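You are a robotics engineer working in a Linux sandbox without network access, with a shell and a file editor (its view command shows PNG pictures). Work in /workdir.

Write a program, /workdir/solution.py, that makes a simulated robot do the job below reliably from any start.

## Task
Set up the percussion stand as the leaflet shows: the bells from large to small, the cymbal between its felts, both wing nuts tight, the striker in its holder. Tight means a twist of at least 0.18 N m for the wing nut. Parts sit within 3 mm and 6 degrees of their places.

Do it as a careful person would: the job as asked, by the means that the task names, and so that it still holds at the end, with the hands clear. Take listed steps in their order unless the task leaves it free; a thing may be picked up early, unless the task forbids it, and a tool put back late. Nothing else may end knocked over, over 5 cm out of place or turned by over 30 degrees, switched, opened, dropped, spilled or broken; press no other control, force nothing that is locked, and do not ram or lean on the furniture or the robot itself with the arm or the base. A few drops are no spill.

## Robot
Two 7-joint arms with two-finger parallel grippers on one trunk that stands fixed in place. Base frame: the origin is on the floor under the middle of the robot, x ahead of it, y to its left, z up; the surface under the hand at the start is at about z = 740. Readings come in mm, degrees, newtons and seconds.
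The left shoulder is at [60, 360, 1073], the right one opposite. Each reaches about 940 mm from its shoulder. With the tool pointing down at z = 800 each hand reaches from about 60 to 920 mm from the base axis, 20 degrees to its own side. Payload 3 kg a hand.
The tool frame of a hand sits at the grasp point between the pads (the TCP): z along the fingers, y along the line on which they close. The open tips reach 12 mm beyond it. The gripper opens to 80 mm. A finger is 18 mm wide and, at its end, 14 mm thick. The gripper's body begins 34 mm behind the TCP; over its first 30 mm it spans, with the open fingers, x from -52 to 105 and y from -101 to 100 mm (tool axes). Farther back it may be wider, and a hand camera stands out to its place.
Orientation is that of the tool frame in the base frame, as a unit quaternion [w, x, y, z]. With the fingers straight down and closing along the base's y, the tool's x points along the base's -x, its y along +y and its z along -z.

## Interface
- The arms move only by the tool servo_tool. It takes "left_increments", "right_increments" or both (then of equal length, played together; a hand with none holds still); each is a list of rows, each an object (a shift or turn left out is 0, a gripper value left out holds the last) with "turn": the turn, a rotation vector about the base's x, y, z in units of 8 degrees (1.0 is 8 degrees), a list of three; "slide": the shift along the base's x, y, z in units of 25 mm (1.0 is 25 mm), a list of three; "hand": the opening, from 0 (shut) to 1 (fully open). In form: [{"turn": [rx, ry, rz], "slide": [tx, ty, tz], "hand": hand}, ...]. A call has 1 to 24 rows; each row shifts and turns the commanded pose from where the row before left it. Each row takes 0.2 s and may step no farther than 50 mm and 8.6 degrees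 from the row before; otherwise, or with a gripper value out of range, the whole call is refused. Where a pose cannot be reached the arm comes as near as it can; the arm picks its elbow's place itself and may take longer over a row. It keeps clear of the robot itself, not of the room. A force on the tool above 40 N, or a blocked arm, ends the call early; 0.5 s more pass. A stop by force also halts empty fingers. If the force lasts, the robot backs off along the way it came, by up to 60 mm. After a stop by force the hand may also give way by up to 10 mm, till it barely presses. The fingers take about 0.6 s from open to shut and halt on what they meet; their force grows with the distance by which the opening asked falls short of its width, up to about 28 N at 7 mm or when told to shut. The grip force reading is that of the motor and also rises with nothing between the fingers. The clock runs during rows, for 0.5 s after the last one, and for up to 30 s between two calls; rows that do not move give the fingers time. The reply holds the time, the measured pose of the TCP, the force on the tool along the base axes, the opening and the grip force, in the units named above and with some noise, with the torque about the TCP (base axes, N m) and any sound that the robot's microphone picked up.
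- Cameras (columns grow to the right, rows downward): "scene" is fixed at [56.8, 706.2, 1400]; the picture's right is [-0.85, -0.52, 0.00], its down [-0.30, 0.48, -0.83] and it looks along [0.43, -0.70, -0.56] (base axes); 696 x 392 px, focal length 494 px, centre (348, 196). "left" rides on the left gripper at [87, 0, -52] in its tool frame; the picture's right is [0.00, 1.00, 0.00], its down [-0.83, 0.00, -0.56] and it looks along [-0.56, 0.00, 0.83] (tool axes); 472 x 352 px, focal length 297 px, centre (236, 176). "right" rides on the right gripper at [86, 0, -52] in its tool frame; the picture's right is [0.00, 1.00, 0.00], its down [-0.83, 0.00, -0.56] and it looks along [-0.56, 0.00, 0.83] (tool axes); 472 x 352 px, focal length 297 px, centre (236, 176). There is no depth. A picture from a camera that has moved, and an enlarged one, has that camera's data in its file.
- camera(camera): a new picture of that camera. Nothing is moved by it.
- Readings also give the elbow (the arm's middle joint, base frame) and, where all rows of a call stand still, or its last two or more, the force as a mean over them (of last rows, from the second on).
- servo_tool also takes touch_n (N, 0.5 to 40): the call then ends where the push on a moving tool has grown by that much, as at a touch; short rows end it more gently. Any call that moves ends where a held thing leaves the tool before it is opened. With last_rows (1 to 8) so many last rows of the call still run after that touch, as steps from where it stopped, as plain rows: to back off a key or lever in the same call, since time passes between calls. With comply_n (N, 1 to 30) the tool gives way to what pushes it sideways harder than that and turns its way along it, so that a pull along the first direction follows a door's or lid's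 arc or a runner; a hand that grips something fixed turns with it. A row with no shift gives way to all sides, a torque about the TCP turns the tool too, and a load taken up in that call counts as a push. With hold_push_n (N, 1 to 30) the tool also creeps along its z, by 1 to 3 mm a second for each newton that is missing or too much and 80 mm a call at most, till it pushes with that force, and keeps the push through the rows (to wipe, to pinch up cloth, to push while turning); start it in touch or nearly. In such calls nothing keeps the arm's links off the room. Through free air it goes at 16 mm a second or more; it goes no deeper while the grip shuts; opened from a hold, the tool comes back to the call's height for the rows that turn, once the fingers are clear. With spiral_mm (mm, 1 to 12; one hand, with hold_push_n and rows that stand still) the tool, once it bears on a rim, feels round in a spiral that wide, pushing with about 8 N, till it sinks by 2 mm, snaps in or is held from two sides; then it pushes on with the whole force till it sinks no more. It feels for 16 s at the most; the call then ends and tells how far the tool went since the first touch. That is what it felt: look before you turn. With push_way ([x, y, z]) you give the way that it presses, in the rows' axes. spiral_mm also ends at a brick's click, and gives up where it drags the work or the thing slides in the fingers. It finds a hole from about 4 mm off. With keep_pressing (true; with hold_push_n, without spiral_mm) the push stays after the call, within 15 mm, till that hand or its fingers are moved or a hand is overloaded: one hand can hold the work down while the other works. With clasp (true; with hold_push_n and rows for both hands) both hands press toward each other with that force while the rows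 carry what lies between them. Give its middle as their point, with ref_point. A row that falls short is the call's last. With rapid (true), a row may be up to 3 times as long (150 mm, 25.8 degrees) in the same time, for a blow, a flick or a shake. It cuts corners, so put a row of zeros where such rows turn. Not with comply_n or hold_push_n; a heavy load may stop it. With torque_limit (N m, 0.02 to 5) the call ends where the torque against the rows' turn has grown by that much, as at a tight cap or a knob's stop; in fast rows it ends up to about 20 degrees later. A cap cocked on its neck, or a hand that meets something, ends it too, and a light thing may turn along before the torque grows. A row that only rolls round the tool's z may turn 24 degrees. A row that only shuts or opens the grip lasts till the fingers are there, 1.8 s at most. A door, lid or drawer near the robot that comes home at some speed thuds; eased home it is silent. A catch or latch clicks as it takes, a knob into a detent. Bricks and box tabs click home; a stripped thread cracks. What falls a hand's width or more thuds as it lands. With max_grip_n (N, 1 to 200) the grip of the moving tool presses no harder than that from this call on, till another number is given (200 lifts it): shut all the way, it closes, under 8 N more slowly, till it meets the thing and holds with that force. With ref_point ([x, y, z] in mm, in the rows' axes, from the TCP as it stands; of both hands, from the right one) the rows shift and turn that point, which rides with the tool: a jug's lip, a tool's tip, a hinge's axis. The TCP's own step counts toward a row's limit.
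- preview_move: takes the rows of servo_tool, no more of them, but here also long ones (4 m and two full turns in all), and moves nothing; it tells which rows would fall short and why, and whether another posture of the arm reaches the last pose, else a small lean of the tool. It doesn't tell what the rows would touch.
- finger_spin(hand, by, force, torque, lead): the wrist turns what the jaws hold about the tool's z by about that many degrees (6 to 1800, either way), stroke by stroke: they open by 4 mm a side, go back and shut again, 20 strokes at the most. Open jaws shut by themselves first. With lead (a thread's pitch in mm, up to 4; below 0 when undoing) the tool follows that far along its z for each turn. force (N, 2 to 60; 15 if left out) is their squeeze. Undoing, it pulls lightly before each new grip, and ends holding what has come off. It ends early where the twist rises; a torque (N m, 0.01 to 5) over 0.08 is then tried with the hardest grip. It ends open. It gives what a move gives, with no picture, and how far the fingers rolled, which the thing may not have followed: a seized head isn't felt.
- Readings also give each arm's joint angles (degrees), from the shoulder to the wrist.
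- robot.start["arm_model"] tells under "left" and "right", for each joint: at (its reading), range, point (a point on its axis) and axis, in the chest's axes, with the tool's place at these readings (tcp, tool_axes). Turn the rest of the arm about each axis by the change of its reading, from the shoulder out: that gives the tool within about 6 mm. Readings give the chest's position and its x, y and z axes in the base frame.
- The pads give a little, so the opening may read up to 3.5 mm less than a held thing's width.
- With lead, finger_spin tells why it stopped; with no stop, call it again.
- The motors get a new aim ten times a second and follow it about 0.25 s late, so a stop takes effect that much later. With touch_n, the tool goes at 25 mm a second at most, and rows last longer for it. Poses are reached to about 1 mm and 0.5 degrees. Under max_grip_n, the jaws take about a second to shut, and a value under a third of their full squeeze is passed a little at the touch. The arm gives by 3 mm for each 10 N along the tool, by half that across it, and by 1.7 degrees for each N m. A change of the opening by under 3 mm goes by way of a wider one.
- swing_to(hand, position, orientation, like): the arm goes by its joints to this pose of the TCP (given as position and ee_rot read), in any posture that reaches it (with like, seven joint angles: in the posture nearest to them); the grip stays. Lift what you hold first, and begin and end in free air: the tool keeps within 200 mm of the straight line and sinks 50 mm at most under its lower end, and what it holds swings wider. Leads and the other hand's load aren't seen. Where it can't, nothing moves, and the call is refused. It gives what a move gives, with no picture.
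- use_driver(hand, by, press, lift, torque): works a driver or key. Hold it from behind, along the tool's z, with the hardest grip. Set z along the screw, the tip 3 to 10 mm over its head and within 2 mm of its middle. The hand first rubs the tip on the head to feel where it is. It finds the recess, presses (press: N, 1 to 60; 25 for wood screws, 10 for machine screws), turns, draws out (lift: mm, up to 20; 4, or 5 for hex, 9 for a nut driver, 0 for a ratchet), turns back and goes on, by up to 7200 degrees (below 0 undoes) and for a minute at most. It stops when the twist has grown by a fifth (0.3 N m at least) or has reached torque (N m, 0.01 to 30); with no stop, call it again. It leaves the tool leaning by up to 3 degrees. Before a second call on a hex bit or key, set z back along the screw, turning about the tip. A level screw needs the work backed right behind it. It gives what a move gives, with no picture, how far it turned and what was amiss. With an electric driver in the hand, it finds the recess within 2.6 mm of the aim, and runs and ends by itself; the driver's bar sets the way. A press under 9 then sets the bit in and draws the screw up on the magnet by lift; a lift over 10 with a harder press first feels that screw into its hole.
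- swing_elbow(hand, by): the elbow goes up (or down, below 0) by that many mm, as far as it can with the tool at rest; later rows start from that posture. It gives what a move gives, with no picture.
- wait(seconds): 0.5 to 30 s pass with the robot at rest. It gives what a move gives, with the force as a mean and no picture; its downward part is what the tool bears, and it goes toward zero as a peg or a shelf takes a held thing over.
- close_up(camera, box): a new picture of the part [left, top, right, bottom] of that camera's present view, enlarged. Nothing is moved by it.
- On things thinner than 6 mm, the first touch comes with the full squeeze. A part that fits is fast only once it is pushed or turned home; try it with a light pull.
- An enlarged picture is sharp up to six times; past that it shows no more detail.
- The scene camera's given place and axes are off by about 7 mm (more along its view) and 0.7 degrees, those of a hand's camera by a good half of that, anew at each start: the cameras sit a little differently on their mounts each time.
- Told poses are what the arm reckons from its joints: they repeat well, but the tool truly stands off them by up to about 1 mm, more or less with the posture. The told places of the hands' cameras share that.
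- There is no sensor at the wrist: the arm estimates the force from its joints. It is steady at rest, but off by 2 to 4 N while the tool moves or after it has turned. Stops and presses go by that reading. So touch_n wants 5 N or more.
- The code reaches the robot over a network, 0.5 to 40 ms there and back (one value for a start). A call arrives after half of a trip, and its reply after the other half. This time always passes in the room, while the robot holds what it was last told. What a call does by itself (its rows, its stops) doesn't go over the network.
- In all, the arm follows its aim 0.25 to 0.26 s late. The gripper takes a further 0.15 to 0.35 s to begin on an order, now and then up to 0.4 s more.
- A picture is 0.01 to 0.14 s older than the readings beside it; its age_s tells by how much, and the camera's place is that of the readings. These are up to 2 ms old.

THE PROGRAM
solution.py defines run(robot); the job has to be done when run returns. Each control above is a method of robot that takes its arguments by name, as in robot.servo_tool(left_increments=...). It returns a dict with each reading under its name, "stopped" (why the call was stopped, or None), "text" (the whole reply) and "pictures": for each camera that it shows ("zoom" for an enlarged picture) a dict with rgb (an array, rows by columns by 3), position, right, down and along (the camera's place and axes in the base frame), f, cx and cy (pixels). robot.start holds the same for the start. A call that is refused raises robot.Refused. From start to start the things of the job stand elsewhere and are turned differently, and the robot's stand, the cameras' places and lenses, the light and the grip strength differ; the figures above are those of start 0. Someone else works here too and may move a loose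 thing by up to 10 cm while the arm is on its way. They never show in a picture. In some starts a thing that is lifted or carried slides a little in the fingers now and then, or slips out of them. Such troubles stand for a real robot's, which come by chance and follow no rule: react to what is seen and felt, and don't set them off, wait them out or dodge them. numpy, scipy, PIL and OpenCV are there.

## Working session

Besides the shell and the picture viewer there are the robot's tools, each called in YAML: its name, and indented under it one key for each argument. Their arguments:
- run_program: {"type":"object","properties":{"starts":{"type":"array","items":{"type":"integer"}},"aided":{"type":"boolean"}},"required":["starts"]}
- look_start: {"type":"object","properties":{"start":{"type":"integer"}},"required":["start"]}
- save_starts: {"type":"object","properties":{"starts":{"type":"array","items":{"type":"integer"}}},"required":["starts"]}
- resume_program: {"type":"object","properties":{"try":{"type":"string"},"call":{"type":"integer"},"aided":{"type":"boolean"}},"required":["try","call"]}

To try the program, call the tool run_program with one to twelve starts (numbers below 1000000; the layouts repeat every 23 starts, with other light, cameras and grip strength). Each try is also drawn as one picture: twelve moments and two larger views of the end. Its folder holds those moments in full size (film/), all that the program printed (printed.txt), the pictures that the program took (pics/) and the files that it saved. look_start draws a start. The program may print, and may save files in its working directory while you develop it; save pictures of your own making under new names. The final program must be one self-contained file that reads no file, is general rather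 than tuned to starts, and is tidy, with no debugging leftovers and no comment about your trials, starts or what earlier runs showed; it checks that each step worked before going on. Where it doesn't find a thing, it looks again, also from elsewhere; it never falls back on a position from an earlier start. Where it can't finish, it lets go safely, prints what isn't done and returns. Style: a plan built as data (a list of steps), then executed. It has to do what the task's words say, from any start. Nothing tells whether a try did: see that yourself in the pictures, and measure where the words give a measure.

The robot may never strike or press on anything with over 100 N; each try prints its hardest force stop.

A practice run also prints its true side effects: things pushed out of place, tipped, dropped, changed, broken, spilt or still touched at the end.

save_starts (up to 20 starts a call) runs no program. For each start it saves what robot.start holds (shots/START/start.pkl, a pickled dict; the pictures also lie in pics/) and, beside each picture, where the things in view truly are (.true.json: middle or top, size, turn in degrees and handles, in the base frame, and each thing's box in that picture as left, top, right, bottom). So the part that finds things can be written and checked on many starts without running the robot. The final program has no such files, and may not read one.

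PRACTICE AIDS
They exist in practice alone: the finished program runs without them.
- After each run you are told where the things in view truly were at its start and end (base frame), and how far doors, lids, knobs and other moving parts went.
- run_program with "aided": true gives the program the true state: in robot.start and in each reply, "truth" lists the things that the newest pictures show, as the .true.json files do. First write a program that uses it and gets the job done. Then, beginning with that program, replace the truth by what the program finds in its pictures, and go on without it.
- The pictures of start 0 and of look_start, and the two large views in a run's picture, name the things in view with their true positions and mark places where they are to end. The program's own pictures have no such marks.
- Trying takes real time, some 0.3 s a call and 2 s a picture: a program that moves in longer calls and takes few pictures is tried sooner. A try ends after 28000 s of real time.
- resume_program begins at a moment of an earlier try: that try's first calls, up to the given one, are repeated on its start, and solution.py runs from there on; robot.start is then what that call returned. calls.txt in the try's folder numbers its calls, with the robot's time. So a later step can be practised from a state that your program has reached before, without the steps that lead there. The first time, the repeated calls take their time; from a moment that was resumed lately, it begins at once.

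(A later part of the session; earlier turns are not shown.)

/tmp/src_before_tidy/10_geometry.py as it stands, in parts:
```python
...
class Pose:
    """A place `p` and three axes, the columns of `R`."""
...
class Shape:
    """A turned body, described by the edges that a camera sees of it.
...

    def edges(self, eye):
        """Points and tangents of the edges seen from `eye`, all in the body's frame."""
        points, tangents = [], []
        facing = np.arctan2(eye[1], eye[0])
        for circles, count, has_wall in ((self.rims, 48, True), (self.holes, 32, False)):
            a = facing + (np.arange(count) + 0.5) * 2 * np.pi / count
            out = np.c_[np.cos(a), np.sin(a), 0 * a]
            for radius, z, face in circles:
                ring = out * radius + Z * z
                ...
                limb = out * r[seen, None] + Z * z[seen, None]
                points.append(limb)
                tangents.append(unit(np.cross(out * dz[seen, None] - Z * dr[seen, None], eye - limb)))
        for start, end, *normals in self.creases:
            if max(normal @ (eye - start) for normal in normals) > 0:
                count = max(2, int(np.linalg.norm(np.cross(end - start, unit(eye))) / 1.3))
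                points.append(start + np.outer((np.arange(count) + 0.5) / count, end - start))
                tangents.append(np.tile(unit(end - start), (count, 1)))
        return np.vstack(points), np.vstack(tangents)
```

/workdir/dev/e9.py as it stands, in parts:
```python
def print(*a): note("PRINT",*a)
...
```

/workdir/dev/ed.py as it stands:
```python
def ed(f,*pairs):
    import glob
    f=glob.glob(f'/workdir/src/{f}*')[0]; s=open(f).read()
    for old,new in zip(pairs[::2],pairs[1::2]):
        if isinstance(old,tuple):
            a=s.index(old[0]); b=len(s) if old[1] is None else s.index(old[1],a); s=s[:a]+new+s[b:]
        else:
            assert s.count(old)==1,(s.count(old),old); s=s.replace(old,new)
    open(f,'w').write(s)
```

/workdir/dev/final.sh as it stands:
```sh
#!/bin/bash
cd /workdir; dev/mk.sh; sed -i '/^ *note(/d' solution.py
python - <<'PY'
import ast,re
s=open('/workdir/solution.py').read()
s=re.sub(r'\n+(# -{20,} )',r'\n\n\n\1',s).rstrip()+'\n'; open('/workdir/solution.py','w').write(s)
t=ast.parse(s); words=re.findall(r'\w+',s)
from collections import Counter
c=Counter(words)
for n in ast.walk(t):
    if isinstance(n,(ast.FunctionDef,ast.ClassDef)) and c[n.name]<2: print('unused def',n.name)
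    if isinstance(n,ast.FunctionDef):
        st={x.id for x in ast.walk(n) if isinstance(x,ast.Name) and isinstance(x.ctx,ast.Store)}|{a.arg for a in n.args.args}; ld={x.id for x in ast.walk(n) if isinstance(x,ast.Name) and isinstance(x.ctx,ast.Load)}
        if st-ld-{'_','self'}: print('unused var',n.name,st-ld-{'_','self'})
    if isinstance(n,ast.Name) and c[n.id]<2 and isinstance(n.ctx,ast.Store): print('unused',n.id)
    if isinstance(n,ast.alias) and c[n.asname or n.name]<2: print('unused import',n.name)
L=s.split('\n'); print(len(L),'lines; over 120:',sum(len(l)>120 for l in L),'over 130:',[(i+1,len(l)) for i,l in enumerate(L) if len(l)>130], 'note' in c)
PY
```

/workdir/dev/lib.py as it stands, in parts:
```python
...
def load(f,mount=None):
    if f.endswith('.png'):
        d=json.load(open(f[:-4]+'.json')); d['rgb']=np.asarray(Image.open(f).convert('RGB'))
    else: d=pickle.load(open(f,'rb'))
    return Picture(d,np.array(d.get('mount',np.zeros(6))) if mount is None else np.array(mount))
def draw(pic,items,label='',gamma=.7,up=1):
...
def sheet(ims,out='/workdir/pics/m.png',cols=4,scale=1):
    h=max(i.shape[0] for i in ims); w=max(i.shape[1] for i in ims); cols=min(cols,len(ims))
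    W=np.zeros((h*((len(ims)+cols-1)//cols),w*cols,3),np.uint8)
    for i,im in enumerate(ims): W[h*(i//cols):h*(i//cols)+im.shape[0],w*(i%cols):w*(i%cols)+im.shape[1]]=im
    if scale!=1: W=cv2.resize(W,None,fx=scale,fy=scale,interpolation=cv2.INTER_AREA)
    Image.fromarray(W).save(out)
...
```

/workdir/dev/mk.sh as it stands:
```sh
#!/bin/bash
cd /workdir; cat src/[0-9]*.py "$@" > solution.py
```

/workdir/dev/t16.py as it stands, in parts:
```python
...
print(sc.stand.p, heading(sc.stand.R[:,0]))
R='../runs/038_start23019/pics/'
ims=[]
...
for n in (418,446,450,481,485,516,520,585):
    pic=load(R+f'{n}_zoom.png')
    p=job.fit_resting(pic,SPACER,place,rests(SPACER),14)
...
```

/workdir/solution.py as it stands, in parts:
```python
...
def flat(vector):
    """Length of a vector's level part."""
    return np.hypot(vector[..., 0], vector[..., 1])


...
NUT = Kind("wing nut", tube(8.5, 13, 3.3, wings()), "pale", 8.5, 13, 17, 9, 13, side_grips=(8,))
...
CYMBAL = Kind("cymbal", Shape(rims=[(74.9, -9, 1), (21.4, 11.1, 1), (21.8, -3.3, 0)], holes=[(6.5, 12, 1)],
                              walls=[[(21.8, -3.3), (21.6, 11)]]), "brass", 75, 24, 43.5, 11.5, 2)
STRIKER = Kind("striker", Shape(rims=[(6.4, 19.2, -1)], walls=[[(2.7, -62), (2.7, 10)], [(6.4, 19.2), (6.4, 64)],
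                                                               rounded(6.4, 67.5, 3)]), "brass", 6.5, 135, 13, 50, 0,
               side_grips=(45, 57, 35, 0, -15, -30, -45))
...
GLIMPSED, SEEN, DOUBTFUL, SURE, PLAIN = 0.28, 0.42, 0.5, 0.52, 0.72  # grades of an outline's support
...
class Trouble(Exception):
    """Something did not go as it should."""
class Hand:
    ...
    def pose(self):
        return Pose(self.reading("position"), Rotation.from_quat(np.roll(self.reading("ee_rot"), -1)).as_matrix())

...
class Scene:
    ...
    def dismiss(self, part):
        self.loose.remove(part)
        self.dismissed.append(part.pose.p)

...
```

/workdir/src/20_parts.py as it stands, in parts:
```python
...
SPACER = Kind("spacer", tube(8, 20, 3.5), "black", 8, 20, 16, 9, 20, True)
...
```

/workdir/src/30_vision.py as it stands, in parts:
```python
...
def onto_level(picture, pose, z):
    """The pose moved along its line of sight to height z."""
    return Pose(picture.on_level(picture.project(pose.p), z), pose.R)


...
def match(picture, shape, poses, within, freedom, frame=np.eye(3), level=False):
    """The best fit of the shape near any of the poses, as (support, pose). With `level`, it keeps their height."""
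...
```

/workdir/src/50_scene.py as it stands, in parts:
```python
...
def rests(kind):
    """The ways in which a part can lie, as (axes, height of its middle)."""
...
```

```bash
cd /workdir/dev && cat > t17.py <<'EOF'
from lib import *
import inspect
R='../runs/038_start23019/pics/'
src=open('../src/10_geometry.py').read()
a=src.index('    def edges(self, eye)'); body=src[a:]
body=body[:body.index('return np.vstack(points), np.vstack(tangents)')+len('return np.vstack(points), np.vstack(tangents)')]
import textwrap
ims=[]
for th in ('0.08','0.03','0.0'):
    ns=dict(globals()); exec(textwrap.dedent(body).replace('> 0.08','> '+th),ns); Shape.edges=ns['edges']
    out=[]
    for n in (418,446,450,481,485,516,520,585):
        pic=load(R+f'{n}_zoom.png')
        poses=[onto_level(pic,Pose(np.array([345,443,748.]),axes),740+h) for axes,h in rests(SPACER)]
        s,p=match(pic,SPACER.shape,poses,14,(9,9,1,.1,.1,9),level=True)
        out.append((round(s,2),p.p.round(1).tolist()))
        if n in (450,520): ims.append(draw(pic,[(SPACER.shape,p)],f'{n} {th}'))
    print(th,out)
sheet(ims,cols=6,scale=.7)
EOF
python t17.py; cd ..; ls runs/038_start23019/pics | grep png | awk -F_ '$1>150 && $1<420' | sed 's/.png//; s/_zoom//' | tr '\n' ' '
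```

```text
0.08 [(0.5, [343.0, 443.2, 748.2]), (0.5, [343.1, 443.4, 748.1]), (0.52, [344.7, 443.5, 748.1]), (0.5, [343.2, 443.4, 748.1]), (0.5, [343.0, 443.4, 748.1]), (0.53, [344.7, 443.5, 748.2]), (0.52, [344.8, 443.5, 748.1]), (0.51, [343.0, 443.4, 748.2])]
0.03 [(0.59, [343.4, 443.2, 748.1]), (0.59, [343.5, 443.5, 748.0]), (0.59, [343.3, 443.4, 748.1]), (0.59, [343.6, 443.4, 748.1]), (0.59, [343.4, 443.4, 748.1]), (0.6, [343.3, 443.3, 748.2]), (0.6, [343.4, 443.4, 748.1]), (0.6, [343.4, 443.4, 748.1])]
0.0 [(0.59, [343.4, 443.2, 748.1]), (0.59, [343.5, 443.5, 748.0]), (0.59, [343.3, 443.4, 748.1]), (0.59, [343.6, 443.4, 748.1]), (0.59, [343.4, 443.4, 748.1]), (0.6, [343.3, 443.3, 748.2]), (0.6, [343.4, 443.4, 748.1]), (0.6, [343.4, 443.4, 748.1])]
151 152 153 154 155 157 158 159 160 161 163 164 165 166 167 169 170 171 172 173 175 176 177 178 179 180 182 183 186 194 197 207_left 208 209 210 211 212 217 221 225 229 230 240 246 249 255 256 260 261 262 270 276 279 284 288 289 300 305 308 313 314 319 320 321 333 338 342 346 358 361 366 370 371 379 384 388 392 393 397 398 399 414 418 
```

```bash
cd /workdir/dev && python - <<'EOF'
from ed import ed
ed('10','face * sight[:, 2] > 0.08','face * sight[:, 2] > 0.03')
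ed('80',('        if now.support < (SEEN if kind in (NUT, STRIKER, CYMBAL) else SURE):','            self.scene.dismiss(part)\n            raise Trouble(f"the {kind.name} is no longer'),
'''        stayed = part.support > SURE and flat(now.pose.p - before.p) < 4
        if now.support < (SEEN if stayed or kind in (NUT, STRIKER, CYMBAL) else SURE):
            if stayed and kind in (STRIKER, CYMBAL) and now.support > GLIMPSED:  # the hand hides some of it
                return np.zeros(3)
''')
EOF
cd /workdir && dev/final.sh && cp solution.py final_v6.py && diff final_v5.py final_v6.py; cd dev && timeout 500 python dry.py "[19,4]" 2>&1 | tail -8 | cut -c1-200; python -c "print([23*(2000+40*i)+l for i,l in enumerate([19,0,4,5,6,8,15,2,10,17])])"
```

```text
unused def __matmul__
unused def __str__
1743 lines; over 120: 0 over 130: [] True
119c119
<                 seen = (face * sight[:, 2] > 0.08) | (has_wall & ((sight * out).sum(1) > 0))
---
>                 seen = (face * sight[:, 2] > 0.03) | (has_wall & ((sight * out).sum(1) > 0))
1321,1323c1321,1323
<         if now.support < (SEEN if kind in (NUT, STRIKER, CYMBAL) else SURE):
<             partly_hidden = kind in (STRIKER, CYMBAL) and part.support > SURE and now.support > GLIMPSED
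<             if partly_hidden and flat(now.pose.p - before.p) < 4:
---
>         stayed = part.support > SURE and flat(now.pose.p - before.p) < 4
>         if now.support < (SEEN if stayed or kind in (NUT, STRIKER, CYMBAL) else SURE):
>             if stayed and kind in (STRIKER, CYMBAL) and now.support > GLIMPSED:  # the hand hides some of it
19 18 54s 648 find1 cal14 cal10 sv1111111 R set down wing nut p0 z1.0 | L L10 L R40 set down spacer p50 z1.0 L L10 set down spacer p10 z0.0 L40 set down spacer p50 z1.0 L R L
4 18 39s 574 find1 cal13 cal12 sv1111111 | R L10 L6 L L10 set down wing nut p10 z1.0 L
[46019, 46920, 47844, 48765, 49686, 50608, 51535, 52442, 53370, 54297]
```

run_program:
  starts: [23019,46019,46920,47844,48765,49686,50608,51535,52442,53370,54297]

```text
start 23019: the program ran to its end; ended at 1440 s after 994 calls; force stops 0; side effects: none; picture: runs/039_start23019/film.png
truly, at the start (base frame, mm): bell spacer middle [349.0, 441.0, 747.0], turned -88.0 degrees; cup bell middle [530.0, 445.0, 757.0], turned 59.0 degrees; bell spacer middle [352.0, 103.0, 747.0], turned -73.0 degrees; cup bell middle [420.0, 345.0, 757.0], turned 90.0 degrees; bell spacer middle [385.0, 61.0, 758.0], turned 150.0 degrees; cup bell middle [610.0, 435.0, 757.0], turned 90.0 degrees; bell spacer middle [476.0, 304.0, 758.0], turned 63.0 degrees; cup bell middle [420.0, 435.0, 757.0], turned 90.0 degrees; bell spacer middle [354.0, -20.0, 750.0], turned 98.0 degrees; cup bell middle [510.0, 355.0, 757.0], turned 90.0 degrees; seat washer middle [490.0, -20.0, 754.0], turned 90.0 degrees; cymbal sleeve middle [395.0, -129.0, 760.0], turned 112.0 degrees; cymbal felt middle [415.0, -25.0, 754.0], turned 90.0 degrees; china cymbal middle [610.0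, -52.0, 760.0], turned 90.0 degrees; cymbal felt middle [415.0, -90.0, 754.0], turned 90.0 degrees; bell striker middle [664.0, 367.0, 820.0], turned 90.0 degrees
truly, at the end (base frame, mm): cup bell middle [589.0, 246.0, 776.0], turned -9.0 degrees; cup bell middle [588.0, 246.0, 798.0], turned 113.0 degrees; cup bell middle [589.0, 246.0, 821.0], turned 8.0 degrees; cup bell middle [589.0, 247.0, 843.0], turned 32.0 degrees; bell spacer middle [589.0, 247.0, 862.0], turned 118.0 degrees; cup bell middle [589.0, 246.0, 866.0], turned 85.0 degrees; china cymbal middle [588.0, 122.0, 814.0], turned 92.0 degrees; bell striker middle [592.0, 303.0, 830.0], turned 90.0 degrees; wing nut middle [587.0, 121.0, 848.0], turned -113.0 degrees; wing nut middle [589.0, 246.0, 886.0], turned -14.0 degrees; band t-shirt middle [496.0, 619.0, 771.0], its own corners (two of the hem, then the upper outer ends) [[596.0, 565.0, 746.0], [495.0, 676.0, 745.0], [497.0, 665.0, 762.0], [532.0, 538.0, 745.0]], the middle of its top edge [426.0, 645.0, 751.0], 21% lying open; shirt basket middle [500.0, 630.0, 770.0], turned -90.0 degrees; white fader cap middle [640.0, -502.0, 747.0], turned -115.0 degrees
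Setback: a move ended early (stopped in row 5 (left hand): the held thing left the tool; the commanded pose is now the measured one).
The stand is set up.

start 46019: the program ran to its end; ended at 1341 s after 928 calls; force stops 0; side effects: none; picture: runs/039_start46019/film.png
truly, at the start (base frame, mm): bell spacer middle [349.0, 441.0, 747.0], turned -88.0 degrees; cup bell middle [530.0, 445.0, 757.0], turned 59.0 degrees; bell spacer middle [352.0, 103.0, 747.0], turned -73.0 degrees; cup bell middle [420.0, 345.0, 757.0], turned 90.0 degrees; bell spacer middle [385.0, 61.0, 758.0], turned 150.0 degrees; cup bell middle [610.0, 435.0, 757.0], turned 90.0 degrees; bell spacer middle [476.0, 304.0, 758.0], turned 63.0 degrees; cup bell middle [420.0, 435.0, 757.0], turned 90.0 degrees; bell spacer middle [354.0, -20.0, 750.0], turned 98.0 degrees; cup bell middle [510.0, 355.0, 757.0], turned 90.0 degrees; seat washer middle [490.0, -20.0, 754.0], turned 90.0 degrees; cymbal sleeve middle [395.0, -129.0, 760.0], turned 112.0 degrees; cymbal felt middle [415.0, -25.0, 754.0], turned 90.0 degrees; china cymbal middle [610.0, -52.0, 760.0], turned 90.0 degrees; cymbal felt middle [415.0, -90.0, 754.0], turned 90.0 degrees; bell striker middle [664.0, 367.0, 820.0], turned 90.0 degrees
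truly, at the end (base frame, mm): bell spacer middle [589.0, 245.0, 840.0], turned 109.0 degrees; cup bell middle [589.0, 245.0, 776.0], turned -8.0 degrees; bell spacer middle [589.0, 245.0, 817.0], turned -75.0 degrees; cup bell middle [589.0, 245.0, 798.0], turned 116.0 degrees; bell spacer middle [589.0, 245.0, 795.0], turned 164.0 degrees; cup bell middle [588.0, 245.0, 821.0], turned 5.0 degrees; bell spacer middle [589.0, 245.0, 773.0], turned 52.0 degrees; cup bell middle [589.0, 245.0, 843.0], turned 25.0 degrees; cup bell middle [589.0, 245.0, 866.0], turned 84.0 degrees; china cymbal middle [587.0, 120.0, 814.0], turned 104.0 degrees; cymbal felt middle [586.0, 120.0, 832.0], turned 100.0 degrees; bell striker middle [592.0, 301.0, 830.0], turned 90.0 degrees; wing nut middle [587.0, 120.0, 849.0], turned 86.0 degrees; wing nut middle [588.0, 245.0, 886.0], turned -16.0 degrees; band t-shirt middle [496.0, 620.0, 771.0], its own corners (two of the hem, then the upper outer ends) [[596.0, 566.0, 746.0], [495.0, 676.0, 745.0], [497.0, 665.0, 762.0], [531.0, 538.0, 745.0]], the middle of its top edge [426.0, 645.0, 751.0], 21% lying open; shirt basket middle [500.0, 630.0, 770.0], turned -90.0 degrees
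The stand is set up.

start 46920: the program ran to its end; ended at 1196 s after 846 calls; force stops 0; side effects: none; picture: runs/039_start46920/film.png
truly, at the start (base frame, mm): bell spacer middle [304.0, 109.0, 750.0], turned 144.0 degrees; cup bell middle [465.0, 285.0, 757.0], turned 90.0 degrees; bell spacer middle [537.0, 194.0, 758.0], turned 141.0 degrees; cup bell middle [370.0, 195.0, 757.0], turned 90.0 degrees; bell spacer middle [459.0, 44.0, 758.0], turned 170.0 degrees; cup bell middle [560.0, 285.0, 757.0], turned 90.0 degrees; bell spacer middle [426.0, -109.0, 758.0], turned -95.0 degrees; cup bell middle [370.0, 285.0, 757.0], turned 90.0 degrees; bell spacer middle [389.0, -116.0, 758.0], turned -102.0 degrees; cup bell middle [478.0, 205.0, 757.0], turned 86.0 degrees; seat washer middle [440.0, -170.0, 754.0], turned 90.0 degrees; cymbal sleeve middle [462.0, -266.0, 760.0], turned -64.0 degrees; cymbal felt middle [365.0, -175.0, 754.0], turned 90.0 degrees; china cymbal middle [560.0, -202.0, 760.0], turned 90.0 degrees; cymbal felt middle [376.0, -247.0, 754.0], turned -32.0 degrees; bell striker middle [614.0, 217.0, 820.0], turned 90.0 degrees
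truly, at the end (base frame, mm): bell spacer middle [540.0, 96.0, 840.0], turned 148.0 degrees; cup bell middle [540.0, 96.0, 776.0], turned 33.0 degrees; bell spacer middle [539.0, 96.0, 795.0], turned 77.0 degrees; cup bell middle [540.0, 96.0, 798.0], turned 67.0 degrees; bell spacer middle [539.0, 96.0, 773.0], turned 172.0 degrees; cup bell middle [539.0, 96.0, 821.0], turned -5.0 degrees; bell spacer middle [540.0, 96.0, 817.0], turned -100.0 degrees; cup bell middle [539.0, 96.0, 843.0], turned 46.0 degrees; bell spacer middle [539.0, 96.0, 862.0], turned -105.0 degrees; cup bell middle [539.0, 96.0, 866.0], turned 9.0 degrees; china cymbal middle [537.0, -28.0, 814.0], turned 108.0 degrees; cymbal felt middle [537.0, -28.0, 832.0], turned -34.0 degrees; bell striker middle [542.0, 154.0, 830.0], turned 80.0 degrees; wing nut middle [537.0, -29.0, 849.0], turned 44.0 degrees; wing nut middle [539.0, 96.0, 886.0], turned -4.0 degrees; band t-shirt middle [446.0, 470.0, 771.0], its own corners (two of the hem, then the upper outer ends) [[546.0, 416.0, 746.0], [445.0, 526.0, 745.0], [447.0, 515.0, 762.0], [481.0, 388.0, 745.0]], the middle of its top edge [376.0, 495.0, 751.0], 21% lying open
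The stand is set up.

start 47844: the program ran to its end; ended at 1363 s after 918 calls; force stops 0; side effects: none; picture: runs/039_start47844/film.png
truly, at the start (base frame, mm): bell spacer middle [715.0, 297.0, 758.0], turned -70.0 degrees; cup bell middle [529.0, 349.0, 757.0], turned 1.0 degrees; bell spacer middle [366.0, 103.0, 758.0], turned -155.0 degrees; cup bell middle [420.0, 245.0, 757.0], turned 90.0 degrees; bell spacer middle [466.0, 184.0, 758.0], turned 97.0 degrees; cup bell middle [610.0, 335.0, 757.0], turned 90.0 degrees; bell spacer middle [351.0, -103.0, 750.0], turned 169.0 degrees; cup bell middle [420.0, 335.0, 757.0], turned 90.0 degrees; bell spacer middle [450.0, -79.0, 758.0], turned -103.0 degrees; cup bell middle [510.0, 255.0, 757.0], turned 90.0 degrees; seat washer middle [490.0, -120.0, 754.0], turned 90.0 degrees; cymbal sleeve middle [669.0, 6.0, 760.0], turned 16.0 degrees; cymbal felt middle [415.0, -125.0, 754.0], turned 90.0 degrees; china cymbal middle [610.0, -152.0, 760.0], turned 90.0 degrees; cymbal felt middle [415.0, -190.0, 754.0], turned 90.0 degrees; bell striker middle [664.0, 267.0, 820.0], turned 90.0 degrees
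truly, at the end (base frame, mm): cup bell middle [588.0, 145.0, 776.0], turned -88.0 degrees; cup bell middle [588.0, 145.0, 798.0], turned 102.0 degrees; cup bell middle [588.0, 145.0, 821.0], turned -9.0 degrees; cup bell middle [588.0, 144.0, 843.0], turned 17.0 degrees; cup bell middle [589.0, 145.0, 866.0], turned 76.0 degrees; cymbal sleeve middle [590.0, 20.0, 824.0], turned 41.0 degrees; china cymbal middle [590.0, 20.0, 814.0], turned 109.0 degrees; cymbal felt middle [590.0, 20.0, 832.0], turned 98.0 degrees; bell striker middle [590.0, 201.0, 830.0], turned 80.0 degrees; wing nut middle [589.0, 20.0, 849.0], turned 103.0 degrees; wing nut middle [588.0, 145.0, 886.0], turned -2.0 degrees; band t-shirt middle [496.0, 519.0, 771.0], its own corners (two of the hem, then the upper outer ends) [[596.0, 465.0, 746.0], [495.0, 576.0, 745.0], [497.0, 565.0, 762.0], [532.0, 438.0, 745.0]], the middle of its top edge [426.0, 545.0, 751.0], 21% lying open; shirt basket middle [500.0, 530.0, 770.0], turned -90.0 degrees; white fader cap middle [640.0, -602.0, 747.0], turned -115.0 degrees
Setback: a move ended early (stopped in row 7 (left hand): the held thing left the tool; the commanded pose is now the measured one).
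Setback: the wing nut has left the fingers.
The stand is set up.

start 48765: the program ran to its end; ended at 1348 s after 947 calls; force stops 0; side effects: none; picture: runs/039_start48765/film.png
truly, at the start (base frame, mm): bell spacer middle [375.0, -184.0, 758.0], turned 68.0 degrees; cup bell middle [465.0, 235.0, 757.0], turned 90.0 degrees; bell spacer middle [409.0, -263.0, 758.0], turned -160.0 degrees; cup bell middle [373.0, 162.0, 757.0], turned -74.0 degrees; bell spacer middle [481.0, -351.0, 750.0], turned -92.0 degrees; cup bell middle [560.0, 235.0, 757.0], turned 90.0 degrees; bell spacer middle [318.0, -75.0, 758.0], turned -61.0 degrees; cup bell middle [370.0, 235.0, 757.0], turned 90.0 degrees; bell spacer middle [373.0, -58.0, 758.0], turned -115.0 degrees; cup bell middle [460.0, 155.0, 757.0], turned 90.0 degrees; seat washer middle [440.0, -220.0, 754.0], turned 90.0 degrees; cymbal sleeve middle [416.0, -33.0, 760.0], turned 86.0 degrees; cymbal felt middle [365.0, -225.0, 754.0], turned 90.0 degrees; china cymbal middle [560.0, -252.0, 760.0], turned 90.0 degrees; cymbal felt middle [365.0, -290.0, 754.0], turned 90.0 degrees; bell striker middle [614.0, 167.0, 820.0], turned 90.0 degrees
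truly, at the end (base frame, mm): cup bell middle [539.0, 46.0, 776.0], turned 33.0 degrees; cup bell middle [539.0, 46.0, 799.0], turned -107.0 degrees; bell spacer middle [539.0, 45.0, 862.0], turned -84.0 degrees; cup bell middle [539.0, 46.0, 821.0], turned 20.0 degrees; cup bell middle [539.0, 46.0, 843.0], turned 39.0 degrees; cup bell middle [539.0, 45.0, 866.0], turned 75.0 degrees; cymbal sleeve middle [538.0, -79.0, 824.0], turned 95.0 degrees; china cymbal middle [539.0, -79.0, 814.0], turned 101.0 degrees; cymbal felt middle [538.0, -79.0, 831.0], turned 64.0 degrees; bell striker middle [541.0, 103.0, 830.0], turned 84.0 degrees; wing nut middle [539.0, -79.0, 848.0], turned 43.0 degrees; wing nut middle [539.0, 46.0, 886.0], turned -3.0 degrees; band t-shirt middle [446.0, 420.0, 771.0], its own corners (two of the hem, then the upper outer ends) [[546.0, 366.0, 746.0], [445.0, 476.0, 745.0], [447.0, 465.0, 762.0], [481.0, 338.0, 745.0]], the middle of its top edge [376.0, 445.0, 751.0], 21% lying open; shirt basket middle [450.0, 430.0, 770.0], turned -90.0 degrees; band t-shirt middle [667.0, -487.0, 770.0], its own corners (two of the hem, then the upper outer ends) [[561.0, -446.0, 743.0], [661.0, -553.0, 741.0], [670.0, -528.0, 741.0], [632.0, -406.0, 741.0]], the middle of its top edge [746.0, -499.0, 744.0], 19% lying open; white fader cap middle [590.0, -702.0, 747.0], turned -115.0 degrees
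Setback: a move ended early (stopped in row 2 (right hand): the held thing left the tool; the commanded pose is now the measured one).
The stand is set up.

start 49686: the program ran to its end; ended at 1339 s after 945 calls; force stops 0; side effects: none; picture: runs/039_start49686/film.png
truly, at the start (base frame, mm): bell spacer middle [352.0, 205.0, 750.0], turned -168.0 degrees; cup bell middle [515.0, 385.0, 757.0], turned 90.0 degrees; bell spacer middle [657.0, 345.0, 758.0], turned -120.0 degrees; cup bell middle [420.0, 295.0, 757.0], turned 90.0 degrees; bell spacer middle [440.0, 180.0, 758.0], turned -87.0 degrees; cup bell middle [610.0, 385.0, 757.0], turned 90.0 degrees; bell spacer middle [509.0, -14.0, 758.0], turned -98.0 degrees; cup bell middle [420.0, 385.0, 757.0], turned 90.0 degrees; bell spacer middle [386.0, 125.0, 758.0], turned 102.0 degrees; cup bell middle [510.0, 305.0, 757.0], turned 90.0 degrees; seat washer middle [490.0, -70.0, 754.0], turned 90.0 degrees; cymbal sleeve middle [459.0, 24.0, 760.0], turned 120.0 degrees; cymbal felt middle [401.0, -59.0, 754.0], turned -129.0 degrees; china cymbal middle [610.0, -102.0, 760.0], turned 90.0 degrees; cymbal felt middle [415.0, -140.0, 754.0], turned 90.0 degrees; bell striker middle [664.0, 317.0, 820.0], turned 90.0 degrees
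truly, at the end (base frame, mm): bell spacer middle [591.0, 195.0, 862.0], turned -176.0 degrees; cup bell middle [592.0, 196.0, 776.0], turned 10.0 degrees; cup bell middle [591.0, 195.0, 798.0], turned 102.0 degrees; cup bell middle [591.0, 195.0, 821.0], turned -18.0 degrees; cup bell middle [591.0, 196.0, 843.0], turned 15.0 degrees; cup bell middle [592.0, 195.0, 866.0], turned 87.0 degrees; cymbal sleeve middle [591.0, 70.0, 824.0], turned 111.0 degrees; cymbal felt middle [591.0, 70.0, 818.0], turned -76.0 degrees; china cymbal middle [591.0, 71.0, 814.0], turned 93.0 degrees; cymbal felt middle [591.0, 70.0, 831.0], turned 84.0 degrees; bell striker middle [594.0, 252.0, 830.0], turned 89.0 degrees; wing nut middle [591.0, 71.0, 848.0], turned -179.0 degrees; wing nut middle [591.0, 196.0, 886.0], turned -25.0 degrees; band t-shirt middle [496.0, 570.0, 771.0], its own corners (two of the hem, then the upper outer ends) [[596.0, 516.0, 746.0], [495.0, 626.0, 745.0], [497.0, 615.0, 762.0], [531.0, 488.0, 745.0]], the middle of its top edge [426.0, 595.0, 751.0], 21% lying open; shirt basket middle [500.0, 580.0, 770.0], turned -90.0 degrees; white fader cap middle [640.0, -552.0, 747.0], turned -115.0 degrees
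Setback: a move ended early (stopped in row 10 (left hand): the held thing left the tool; the commanded pose is now the measured one).
Setback: a move ended early (stopped in row 10 (left hand): the held thing left the tool; the commanded pose is now the measured one).
Setback: the felt is no longer where it was.
The stand is set up.

start 50608: the program ran to its end; ended at 1546 s after 1093 calls; force stops 0; side effects: none; picture: runs/039_start50608/film.png
truly, at the start (base frame, mm): bell spacer middle [528.0, -15.0, 758.0], turned -170.0 degrees; cup bell middle [665.0, 235.0, 757.0], turned 90.0 degrees; bell spacer middle [608.0, 26.0, 758.0], turned 36.0 degrees; cup bell middle [570.0, 145.0, 757.0], turned 90.0 degrees; bell spacer middle [639.0, -285.0, 758.0], turned -131.0 degrees; cup bell middle [760.0, 235.0, 757.0], turned 90.0 degrees; bell spacer middle [814.0, 20.0, 758.0], turned -9.0 degrees; cup bell middle [567.0, 213.0, 757.0], turned 73.0 degrees; bell spacer middle [637.0, -29.0, 758.0], turned 119.0 degrees; cup bell middle [660.0, 155.0, 757.0], turned 90.0 degrees; seat washer middle [640.0, -220.0, 754.0], turned 90.0 degrees; cymbal sleeve middle [601.0, -233.0, 760.0], turned -23.0 degrees; cymbal felt middle [565.0, -225.0, 754.0], turned 90.0 degrees; china cymbal middle [760.0, -252.0, 760.0], turned 90.0 degrees; cymbal felt middle [549.0, -305.0, 754.0], turned 125.0 degrees; bell striker middle [814.0, 167.0, 820.0], turned 90.0 degrees
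truly, at the end (base frame, mm): bell spacer middle [743.0, 45.0, 840.0], turned -175.0 degrees; cup bell middle [743.0, 44.0, 776.0], turned 3.0 degrees; bell spacer middle [742.0, 44.0, 817.0], turned 35.0 degrees; cup bell middle [743.0, 45.0, 798.0], turned 117.0 degrees; cup bell middle [743.0, 44.0, 821.0], turned -28.0 degrees; bell spacer middle [743.0, 44.0, 773.0], turned 6.0 degrees; cup bell middle [743.0, 45.0, 843.0], turned -6.0 degrees; bell spacer middle [743.0, 45.0, 795.0], turned 116.0 degrees; cup bell middle [743.0, 45.0, 866.0], turned 122.0 degrees; china cymbal middle [742.0, -81.0, 814.0], turned 102.0 degrees; cymbal felt middle [741.0, -81.0, 831.0], turned 129.0 degrees; bell striker middle [744.0, 101.0, 830.0], turned 80.0 degrees; wing nut middle [742.0, -81.0, 848.0], turned -45.0 degrees; wing nut middle [742.0, 44.0, 886.0], turned 151.0 degrees; band t-shirt middle [646.0, 420.0, 771.0], its own corners (two of the hem, then the upper outer ends) [[746.0, 366.0, 746.0], [645.0, 476.0, 745.0], [647.0, 465.0, 762.0], [681.0, 338.0, 745.0]], the middle of its top edge [576.0, 445.0, 751.0], 21% lying open; shirt basket middle [650.0, 430.0, 770.0], turned -90.0 degrees
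Setback: the 48 mm bell does not go on.
Setback: the 43 mm bell does not go on.
The stand is set up.

start 51535: the program ran to its end; ended at 1435 s after 998 calls; force stops 0; side effects: none; picture: runs/039_start51535/film.png
truly, at the start (base frame, mm): bell spacer middle [384.0, 225.0, 758.0], turned 127.0 degrees; cup bell middle [515.0, 385.0, 757.0], turned 90.0 degrees; bell spacer middle [462.0, 4.0, 758.0], turned -92.0 degrees; cup bell middle [420.0, 295.0, 757.0], turned 90.0 degrees; bell spacer middle [486.0, 259.0, 758.0], turned 35.0 degrees; cup bell middle [610.0, 385.0, 757.0], turned 90.0 degrees; bell spacer middle [457.0, -132.0, 758.0], turned 138.0 degrees; cup bell middle [420.0, 385.0, 757.0], turned 90.0 degrees; bell spacer middle [420.0, 238.0, 758.0], turned -18.0 degrees; cup bell middle [500.0, 313.0, 757.0], turned -95.0 degrees; seat washer middle [490.0, -70.0, 754.0], turned 90.0 degrees; cymbal sleeve middle [512.0, -123.0, 760.0], turned 9.0 degrees; cymbal felt middle [415.0, -75.0, 754.0], turned 90.0 degrees; china cymbal middle [610.0, -102.0, 760.0], turned 90.0 degrees; cymbal felt middle [415.0, -140.0, 754.0], turned 90.0 degrees; bell striker middle [664.0, 317.0, 820.0], turned 90.0 degrees
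truly, at the end (base frame, mm): bell spacer middle [590.0, 197.0, 817.0], turned 120.0 degrees; cup bell middle [589.0, 196.0, 776.0], turned 3.0 degrees; bell spacer middle [590.0, 196.0, 840.0], turned -46.0 degrees; cup bell middle [590.0, 197.0, 799.0], turned 42.0 degrees; bell spacer middle [589.0, 195.0, 773.0], turned 84.0 degrees; cup bell middle [590.0, 196.0, 821.0], turned -10.0 degrees; cup bell middle [590.0, 196.0, 843.0], turned 10.0 degrees; bell spacer middle [590.0, 196.0, 795.0], turned -85.0 degrees; cup bell middle [590.0, 196.0, 866.0], turned -111.0 degrees; china cymbal middle [588.0, 71.0, 814.0], turned 66.0 degrees; cymbal felt middle [589.0, 71.0, 831.0], turned 62.0 degrees; bell striker middle [591.0, 253.0, 830.0], turned 89.0 degrees; wing nut middle [589.0, 71.0, 848.0], turned 115.0 degrees; wing nut middle [589.0, 196.0, 886.0], turned 149.0 degrees; band t-shirt middle [496.0, 569.0, 771.0], its own corners (two of the hem, then the upper outer ends) [[596.0, 515.0, 746.0], [495.0, 626.0, 745.0], [497.0, 615.0, 762.0], [532.0, 488.0, 745.0]], the middle of its top edge [426.0, 595.0, 751.0], 21% lying open; shirt basket middle [500.0, 580.0, 770.0], turned -90.0 degrees
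The stand is set up.

start 52442: the program ran to its end; ended at 2045 s after 1559 calls; force stops 0; side effects: none; picture: runs/039_start52442/film.png
truly, at the start (base frame, mm): bell spacer middle [834.0, 210.0, 758.0], turned -32.0 degrees; cup bell middle [665.0, 235.0, 757.0], turned 90.0 degrees; bell spacer middle [502.0, 187.0, 747.0], turned 80.0 degrees; cup bell middle [570.0, 145.0, 757.0], turned 90.0 degrees; bell spacer middle [525.0, 244.0, 758.0], turned -81.0 degrees; cup bell middle [760.0, 235.0, 757.0], turned 90.0 degrees; bell spacer middle [523.0, -109.0, 758.0], turned 54.0 degrees; cup bell middle [584.0, 232.0, 757.0], turned -143.0 degrees; bell spacer middle [666.0, 109.0, 758.0], turned 173.0 degrees; cup bell middle [660.0, 155.0, 757.0], turned 90.0 degrees; seat washer middle [640.0, -220.0, 754.0], turned 90.0 degrees; cymbal sleeve middle [655.0, -178.0, 760.0], turned -74.0 degrees; cymbal felt middle [565.0, -225.0, 754.0], turned 90.0 degrees; china cymbal middle [760.0, -252.0, 760.0], turned 90.0 degrees; cymbal felt middle [565.0, -290.0, 754.0], turned 90.0 degrees; bell striker middle [814.0, 167.0, 820.0], turned 90.0 degrees
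truly, at the end (base frame, mm): cup bell middle [740.0, 44.0, 776.0], turned 8.0 degrees; cup bell middle [741.0, 44.0, 798.0], turned 112.0 degrees; cup bell middle [740.0, 44.0, 821.0], turned -4.0 degrees; cup bell middle [740.0, 43.0, 843.0], turned 142.0 degrees; cup bell middle [741.0, 44.0, 866.0], turned 80.0 degrees; china cymbal middle [740.0, -81.0, 814.0], turned 103.0 degrees; cymbal felt middle [739.0, -81.0, 831.0], turned 96.0 degrees; bell striker middle [742.0, 99.0, 830.0], turned 155.0 degrees; wing nut middle [739.0, -81.0, 848.0], turned -82.0 degrees; wing nut middle [740.0, 44.0, 886.0], turned -9.0 degrees; band t-shirt middle [646.0, 420.0, 771.0], its own corners (two of the hem, then the upper outer ends) [[746.0, 366.0, 746.0], [645.0, 476.0, 745.0], [647.0, 465.0, 762.0], [681.0, 338.0, 745.0]], the middle of its top edge [576.0, 445.0, 751.0], 21% lying open; shirt basket middle [650.0, 430.0, 770.0], turned -90.0 degrees
Setback: the striker does not go on.
Setback: the striker is no longer where it was.
Setback: the arm fell short.
Stopped: the arm fell short.
Not done: striker on the holder

start 53370: the program ran to its end; ended at 1453 s after 992 calls; force stops 0; side effects: none; picture: runs/039_start53370/film.png
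truly, at the start (base frame, mm): bell spacer middle [573.0, 26.0, 758.0], turned -176.0 degrees; cup bell middle [615.0, 285.0, 757.0], turned 90.0 degrees; bell spacer middle [452.0, 333.0, 750.0], turned 7.0 degrees; cup bell middle [520.0, 195.0, 757.0], turned 90.0 degrees; bell spacer middle [769.0, -59.0, 758.0], turned -20.0 degrees; cup bell middle [710.0, 285.0, 757.0], turned 90.0 degrees; bell spacer middle [612.0, 14.0, 758.0], turned 155.0 degrees; cup bell middle [520.0, 285.0, 757.0], turned 90.0 degrees; bell spacer middle [453.0, 249.0, 747.0], turned -82.0 degrees; cup bell middle [610.0, 205.0, 757.0], turned 90.0 degrees; seat washer middle [590.0, -170.0, 754.0], turned 90.0 degrees; cymbal sleeve middle [481.0, -63.0, 760.0], turned -152.0 degrees; cymbal felt middle [515.0, -175.0, 754.0], turned 90.0 degrees; china cymbal middle [710.0, -202.0, 760.0], turned 90.0 degrees; cymbal felt middle [515.0, -240.0, 754.0], turned 90.0 degrees; bell striker middle [764.0, 217.0, 820.0], turned 90.0 degrees
truly, at the end (base frame, mm): bell spacer middle [691.0, 94.0, 795.0], turned -166.0 degrees; cup bell middle [691.0, 94.0, 776.0], turned 3.0 degrees; bell spacer middle [691.0, 94.0, 862.0], turned -13.0 degrees; cup bell middle [691.0, 94.0, 798.0], turned 101.0 degrees; bell spacer middle [691.0, 94.0, 817.0], turned -13.0 degrees; cup bell middle [691.0, 93.0, 821.0], turned -4.0 degrees; bell spacer middle [691.0, 94.0, 773.0], turned 146.0 degrees; cup bell middle [691.0, 94.0, 843.0], turned 10.0 degrees; bell spacer middle [690.0, 94.0, 840.0], turned 122.0 degrees; cup bell middle [691.0, 93.0, 866.0], turned 80.0 degrees; cymbal sleeve middle [690.0, -31.0, 824.0], turned -147.0 degrees; china cymbal middle [690.0, -31.0, 814.0], turned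 100.0 degrees; cymbal felt middle [689.0, -32.0, 831.0], turned 94.0 degrees; bell striker middle [693.0, 150.0, 830.0], turned 80.0 degrees; wing nut middle [689.0, -31.0, 848.0], turned 139.0 degrees; wing nut middle [691.0, 94.0, 886.0], turned 151.0 degrees
The stand is set up.

start 54297: the program ran to its end; ended at 1598 s after 1052 calls; force stops 0; side effects: none; picture: runs/039_start54297/film.png
truly, at the start (base frame, mm): bell spacer middle [818.0, 319.0, 758.0], turned -161.0 degrees; cup bell middle [665.0, 335.0, 757.0], turned 90.0 degrees; bell spacer middle [528.0, -119.0, 758.0], turned -179.0 degrees; cup bell middle [583.0, 235.0, 757.0], turned 141.0 degrees; bell spacer middle [531.0, 128.0, 758.0], turned -66.0 degrees; cup bell middle [760.0, 335.0, 757.0], turned 90.0 degrees; bell spacer middle [501.0, 10.0, 747.0], turned -90.0 degrees; cup bell middle [589.0, 320.0, 757.0], turned -63.0 degrees; bell spacer middle [611.0, 81.0, 758.0], turned -47.0 degrees; cup bell middle [660.0, 255.0, 757.0], turned 90.0 degrees; seat washer middle [640.0, -120.0, 754.0], turned 90.0 degrees; cymbal sleeve middle [824.0, 87.0, 760.0], turned -137.0 degrees; cymbal felt middle [565.0, -125.0, 754.0], turned 90.0 degrees; china cymbal middle [760.0, -152.0, 760.0], turned 90.0 degrees; cymbal felt middle [565.0, -190.0, 754.0], turned 90.0 degrees; bell striker middle [814.0, 267.0, 820.0], turned 90.0 degrees
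truly, at the end (base frame, mm): bell spacer middle [739.0, 145.0, 795.0], turned -21.0 degrees; cup bell middle [740.0, 144.0, 776.0], turned 8.0 degrees; cup bell middle [740.0, 145.0, 798.0], turned 163.0 degrees; bell spacer middle [739.0, 145.0, 817.0], turned -72.0 degrees; cup bell middle [740.0, 145.0, 821.0], turned -10.0 degrees; bell spacer middle [739.0, 144.0, 840.0], turned -174.0 degrees; cup bell middle [740.0, 144.0, 843.0], turned -142.0 degrees; bell spacer middle [739.0, 145.0, 773.0], turned -48.0 degrees; cup bell middle [740.0, 145.0, 866.0], turned 51.0 degrees; cymbal sleeve middle [739.0, 20.0, 824.0], turned -162.0 degrees; china cymbal middle [739.0, 21.0, 814.0], turned 109.0 degrees; cymbal felt middle [738.0, 21.0, 832.0], turned 84.0 degrees; bell striker middle [741.0, 201.0, 830.0], turned 94.0 degrees; wing nut middle [739.0, 20.0, 849.0], turned 109.0 degrees; wing nut middle [739.0, 145.0, 886.0], turned 152.0 degrees; band t-shirt middle [646.0, 520.0, 771.0], its own corners (two of the hem, then the upper outer ends) [[746.0, 466.0, 746.0], [645.0, 576.0, 745.0], [647.0, 565.0, 762.0], [681.0, 438.0, 745.0]], the middle of its top edge [576.0, 545.0, 751.0], 21% lying open
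Setback: the 38 mm bell does not go on.
Setback: the 38 mm bell does not go on.
The stand is set up.
```

View /workdir/runs/039_start52442/film.png

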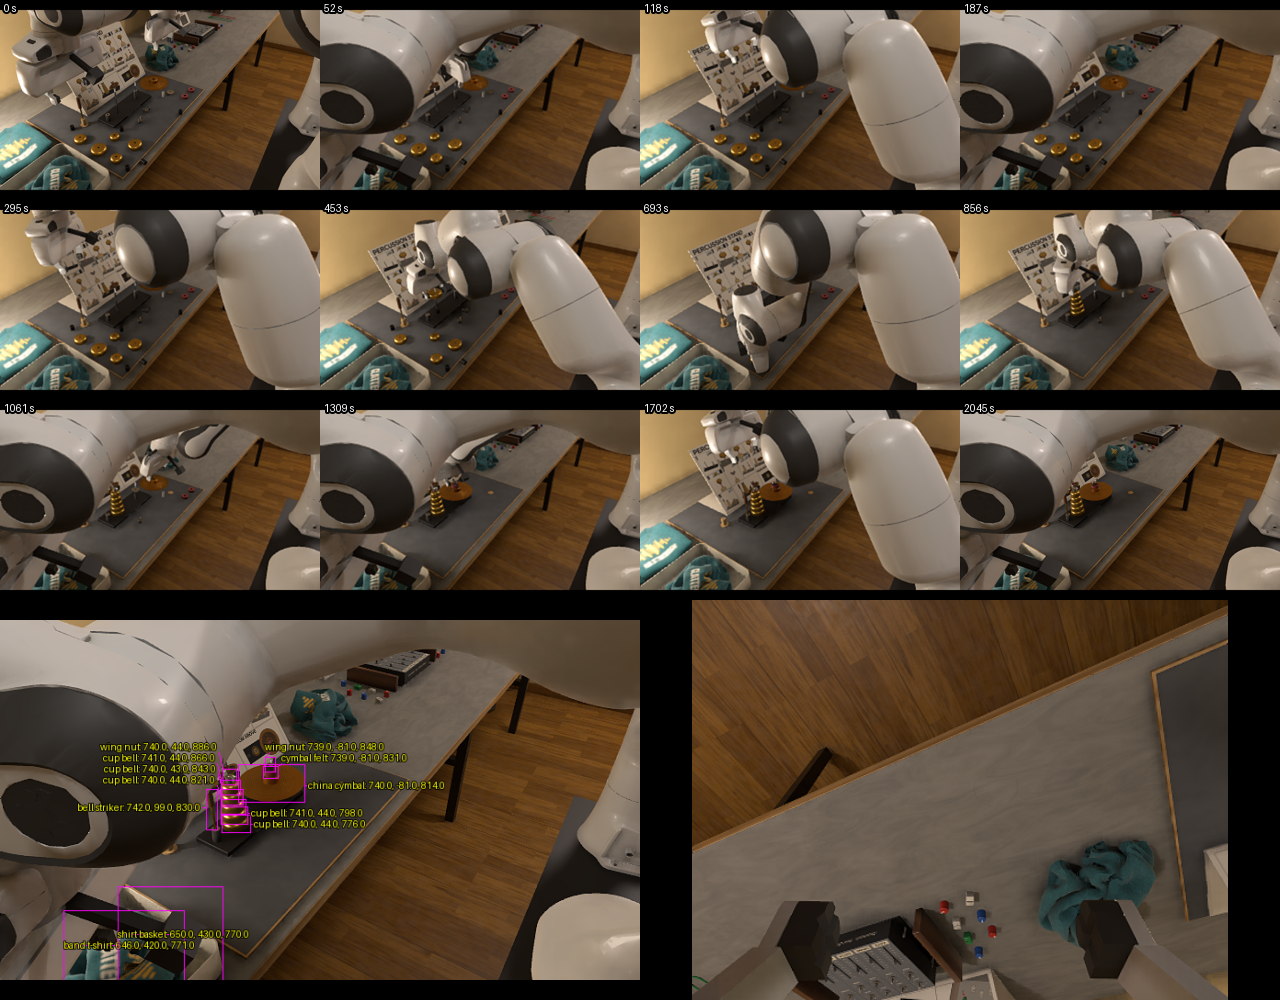

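```bash
cd /workdir; ls runs/039_start52442/pics | grep png | sort -n | awk -F_ '$1>1000' | sed 's/.png//; s/_zoom//' | tr '\n' ' '; echo; tail -75 runs/039_start52442/calls.txt | awk '{printf "%s:%s:%s ", $1,$2,substr($4,1,5)}'; echo; cat src/70_mover.py | head -76
```

```text
1088 1095 1098 1103 1107 1108 1121 1124 1127 1130_left 1131 1132 1133 1134 1135 1136 1137 1138 1139 1140 1141 1142 1143 1144 1145 1147 1148 1149 1150 1151 1152 1153 1154 1155 1156 1157 1158 1159 1164_right 1165 1166 1167 1168 1169 1170 1171 1172 1173 1174 1175 1176 1177 1178 1179 1180 1181 1182 1183 1184 1187_right 1188 1189 1190 1191 1192 1193 1194 1195 1196 1197 1198 1199 1200 1201 1202 1203 1204 1209_left 1210 1211 1212 1213 1214 1215 1216 1217 1218 1219 1220 1221 1222 1223 1224 1225 1226 1227 1228 1229 1230 1231 1232 1233 1234 1235 1236 1237 1238 1239 1240 1241 1243 1244 1245 1246 1247 1248 1249 1250 1251 1252 1253 1256 1259_left 1260 1261 1262 1263 1264 1265 1266 1267 1268 1269 1270 1271 1272 1273 1274 1275 1276 1277 1278 1279 1280 1281 1282 1283 1284 1285 1286 1287 1288 1289 1290 1291 1292 1293 1294 1299_right 1300 1301 1302 1303 1304 1305 1306 1307 1308 1309 1310 1313_right 1314 1315 1316 1317 1318 1319 1320 1321 1322 1323 1324 1325 1326 1327 1328 1329 1330 1331 1332 1338_left 1339 1340 1341 1342 1343 1344 1345 1346 1347 1348 1349 1350 1351 1352 1353 1354 1355 1356 1357 1358 1359 1360 1361 1362 1363 1364 1365 1366 1367 1368 1369 1374_right 1375 1376 1377 1378 1379 1380 1381 1382 1383 1384 1385 1386 1387 1388 1389 1390 1391 1392 1393 1394 1395 1396 1397 1400_right 1401 1402 1403 1404 1405 1406 1407 1408 1409 1410 1411 1412 1413 1414 1415 1416 1417 1418 1419 1422 1427_left 1428 1429 1430 1431 1432 1433 1434 1435 1436 1437 1438 1439 1440 1441 1442 1443 1444 1445 1446 1448 1449 1450 1451 1452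 1453 1454 1455 1456 1457 1458 1459 1460 1461 1462 1463 1464 1465 1466 1467 1468 1469 1470 1471 1472 1473 1474 1477 1482 1485 1489 1493 1494 1546 1549 1555_left 1556 1557 1558 1559 1560 1561 1562 1563 1564 1565 1566 1567 1568 1572 1576 1579 1603 1607 1610 
1485:1925.5:wait 1486:1925.5:camer 1487:1925.5:close 1488:1925.5:close 1489:1925.6:close 1490:1925.6:close 1491:1925.7:close 1492:1926.3:close 1493:1927.0:close 1494:1927.7:close 1495:1928.8:close 1496:1929.4:close 1497:1930.0:close 1498:1930.7:close 1499:1931.4:close 1500:1939.4:previ 1501:1941.1:servo 1502:1942.1:wait 1503:1942.2:close 1504:1947.3:previ 1505:1950.0:servo 1506:1951.0:wait 1507:1951.0:close 1508:1956.9:previ 1509:1959.3:servo 1510:1959.3:close 1511:1962.4:servo 1512:1963.5:servo 1513:1965.1:servo 1514:1965.1:previ 1515:1970.0:servo 1516:1971.0:wait 1517:1972.2:servo 1518:1973.1:servo 1519:1973.8:servo 1520:1974.9:servo 1521:1975.0:previ 1522:1977.7:servo 1523:1978.7:wait 1524:1978.9:previ 1525:1983.8:servo 1526:1985.7:servo 1527:1986.8:servo 1528:1987.9:servo 1529:1994.3:previ 1530:1995.6:servo 1531:1998.2:servo 1532:1999.2:wait 1533:1999.2:close 1534:2002.7:previ 1535:2005.5:servo 1536:2006.5:wait 1537:2006.5:close 1538:2010.5:previ 1539:2012.8:servo 1540:2012.8:close 1541:2016.0:servo 1542:2017.2:servo 1543:2018.7:servo 1544:2018.7:previ 1545:2023.8:servo 1546:2024.8:wait 1547:2026.0:servo 1548:2026.9:servo 1549:2028.8:servo 1550:2029.8:servo 1551:2030.5:servo 1552:2032.2:servo 1553:2033.3:servo 1554:2034.7:servo 1555:2037.5:servo 1556:2040.8:servo 1557:2042.7:swing 1558:2043.8:servo 1559:2044.5:swing 
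# ---------------------------------------------------------------- getting about


class Mover:
    """Moves one hand at a time over the scene."""

    def __init__(self, robot):
        readings = dict(robot.start)
        self.robot = robot
        self.left, self.right = (Hand(robot, side, readings) for side in ("left", "right"))
        self.hand = None  # the hand at work
        self.held = None
        self.scene = None

    @property
    def hands(self):
        """Both hands, the one at work first."""
        return [self.right, self.left] if self.hand is self.right else [self.left, self.right]

    @property
    def ceiling(self):
        """The height above which nothing of the kit stands."""
        mounted = self.scene.mounted if self.scene else ()
        return TABLE_Z + (180 if any(step.kind is NUT for step in mounted) else 168)

    def use(self, hand):
        """Puts that hand to work in an easy posture, and parks the other."""
        if self.hand is not hand:
            self.hand = self.right if hand is self.left else self.left
            self.park()
            self.hand = hand
        if hand.contorted:
            self.park()

    def park(self):
        hand = self.hand
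        aside = Pose(hand.shoulder + [350, 190 * hand.sign, 30], tool_axes(25 * hand.sign))
        self.glide(*self.route(aside), step=45)
        hand.unwind()
        self.arrive(aside, 1.5)

    def route(self, goal):
        """Up, across and down to the goal, over everything that stands on the board."""
        hand = self.hand
        bulk = np.vstack([hand_points(hand.opening), *([self.held.skin()] if self.held else [])])
        hang = max(-(bulk @ pose.R[2]).min() for pose in [hand.aim, *hand.path(hand.aim, [goal], 100, 15)])
        ends = [Pose([*pose.p[:2], max(pose.p[2], self.ceiling + hang)], pose.R) for pose in (hand.aim, goal)]
        return [*ends, goal]

    def travel(self, goal, opening=None):
        hand = self.hand
        up, *onward = self.route(goal)
        if opening is not None and up.p[2] > hand.aim.p[2] + 1:
            self.glide(up, step=45)
        self.glide(up, *onward, step=30 if self.held else 45, opening=opening)
        self.arrive(goal, 2.5)

    def arrive(self, goal, within):
        """Makes up for what the hand is off the goal after a move through free air."""
        hand = self.hand
        off = np.linalg.norm(hand.pose.p - goal.p)
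        if off > within or np.linalg.norm(turn_between(hand.pose.R, goal.R)) > 0.9:
            note("resync", hand.pose.p - goal.p, turn_between(hand.pose.R, goal.R))
            hand.aim = hand.pose
            if off > 7:
                raise Trouble("the arm fell short")
            self.glide(goal)

    def glide(self, *goals, **options):
        """A move on which nothing should be met."""
        if not self.hand.move(*goals, **options):
            raise Trouble(f"a move ended early ({self.hand.readings['stopped']})")

    def can_travel(self, goal):
        return self.hand.can_follow(self.hand.path(self.hand.aim, self.route(goal), 90, 25))
```

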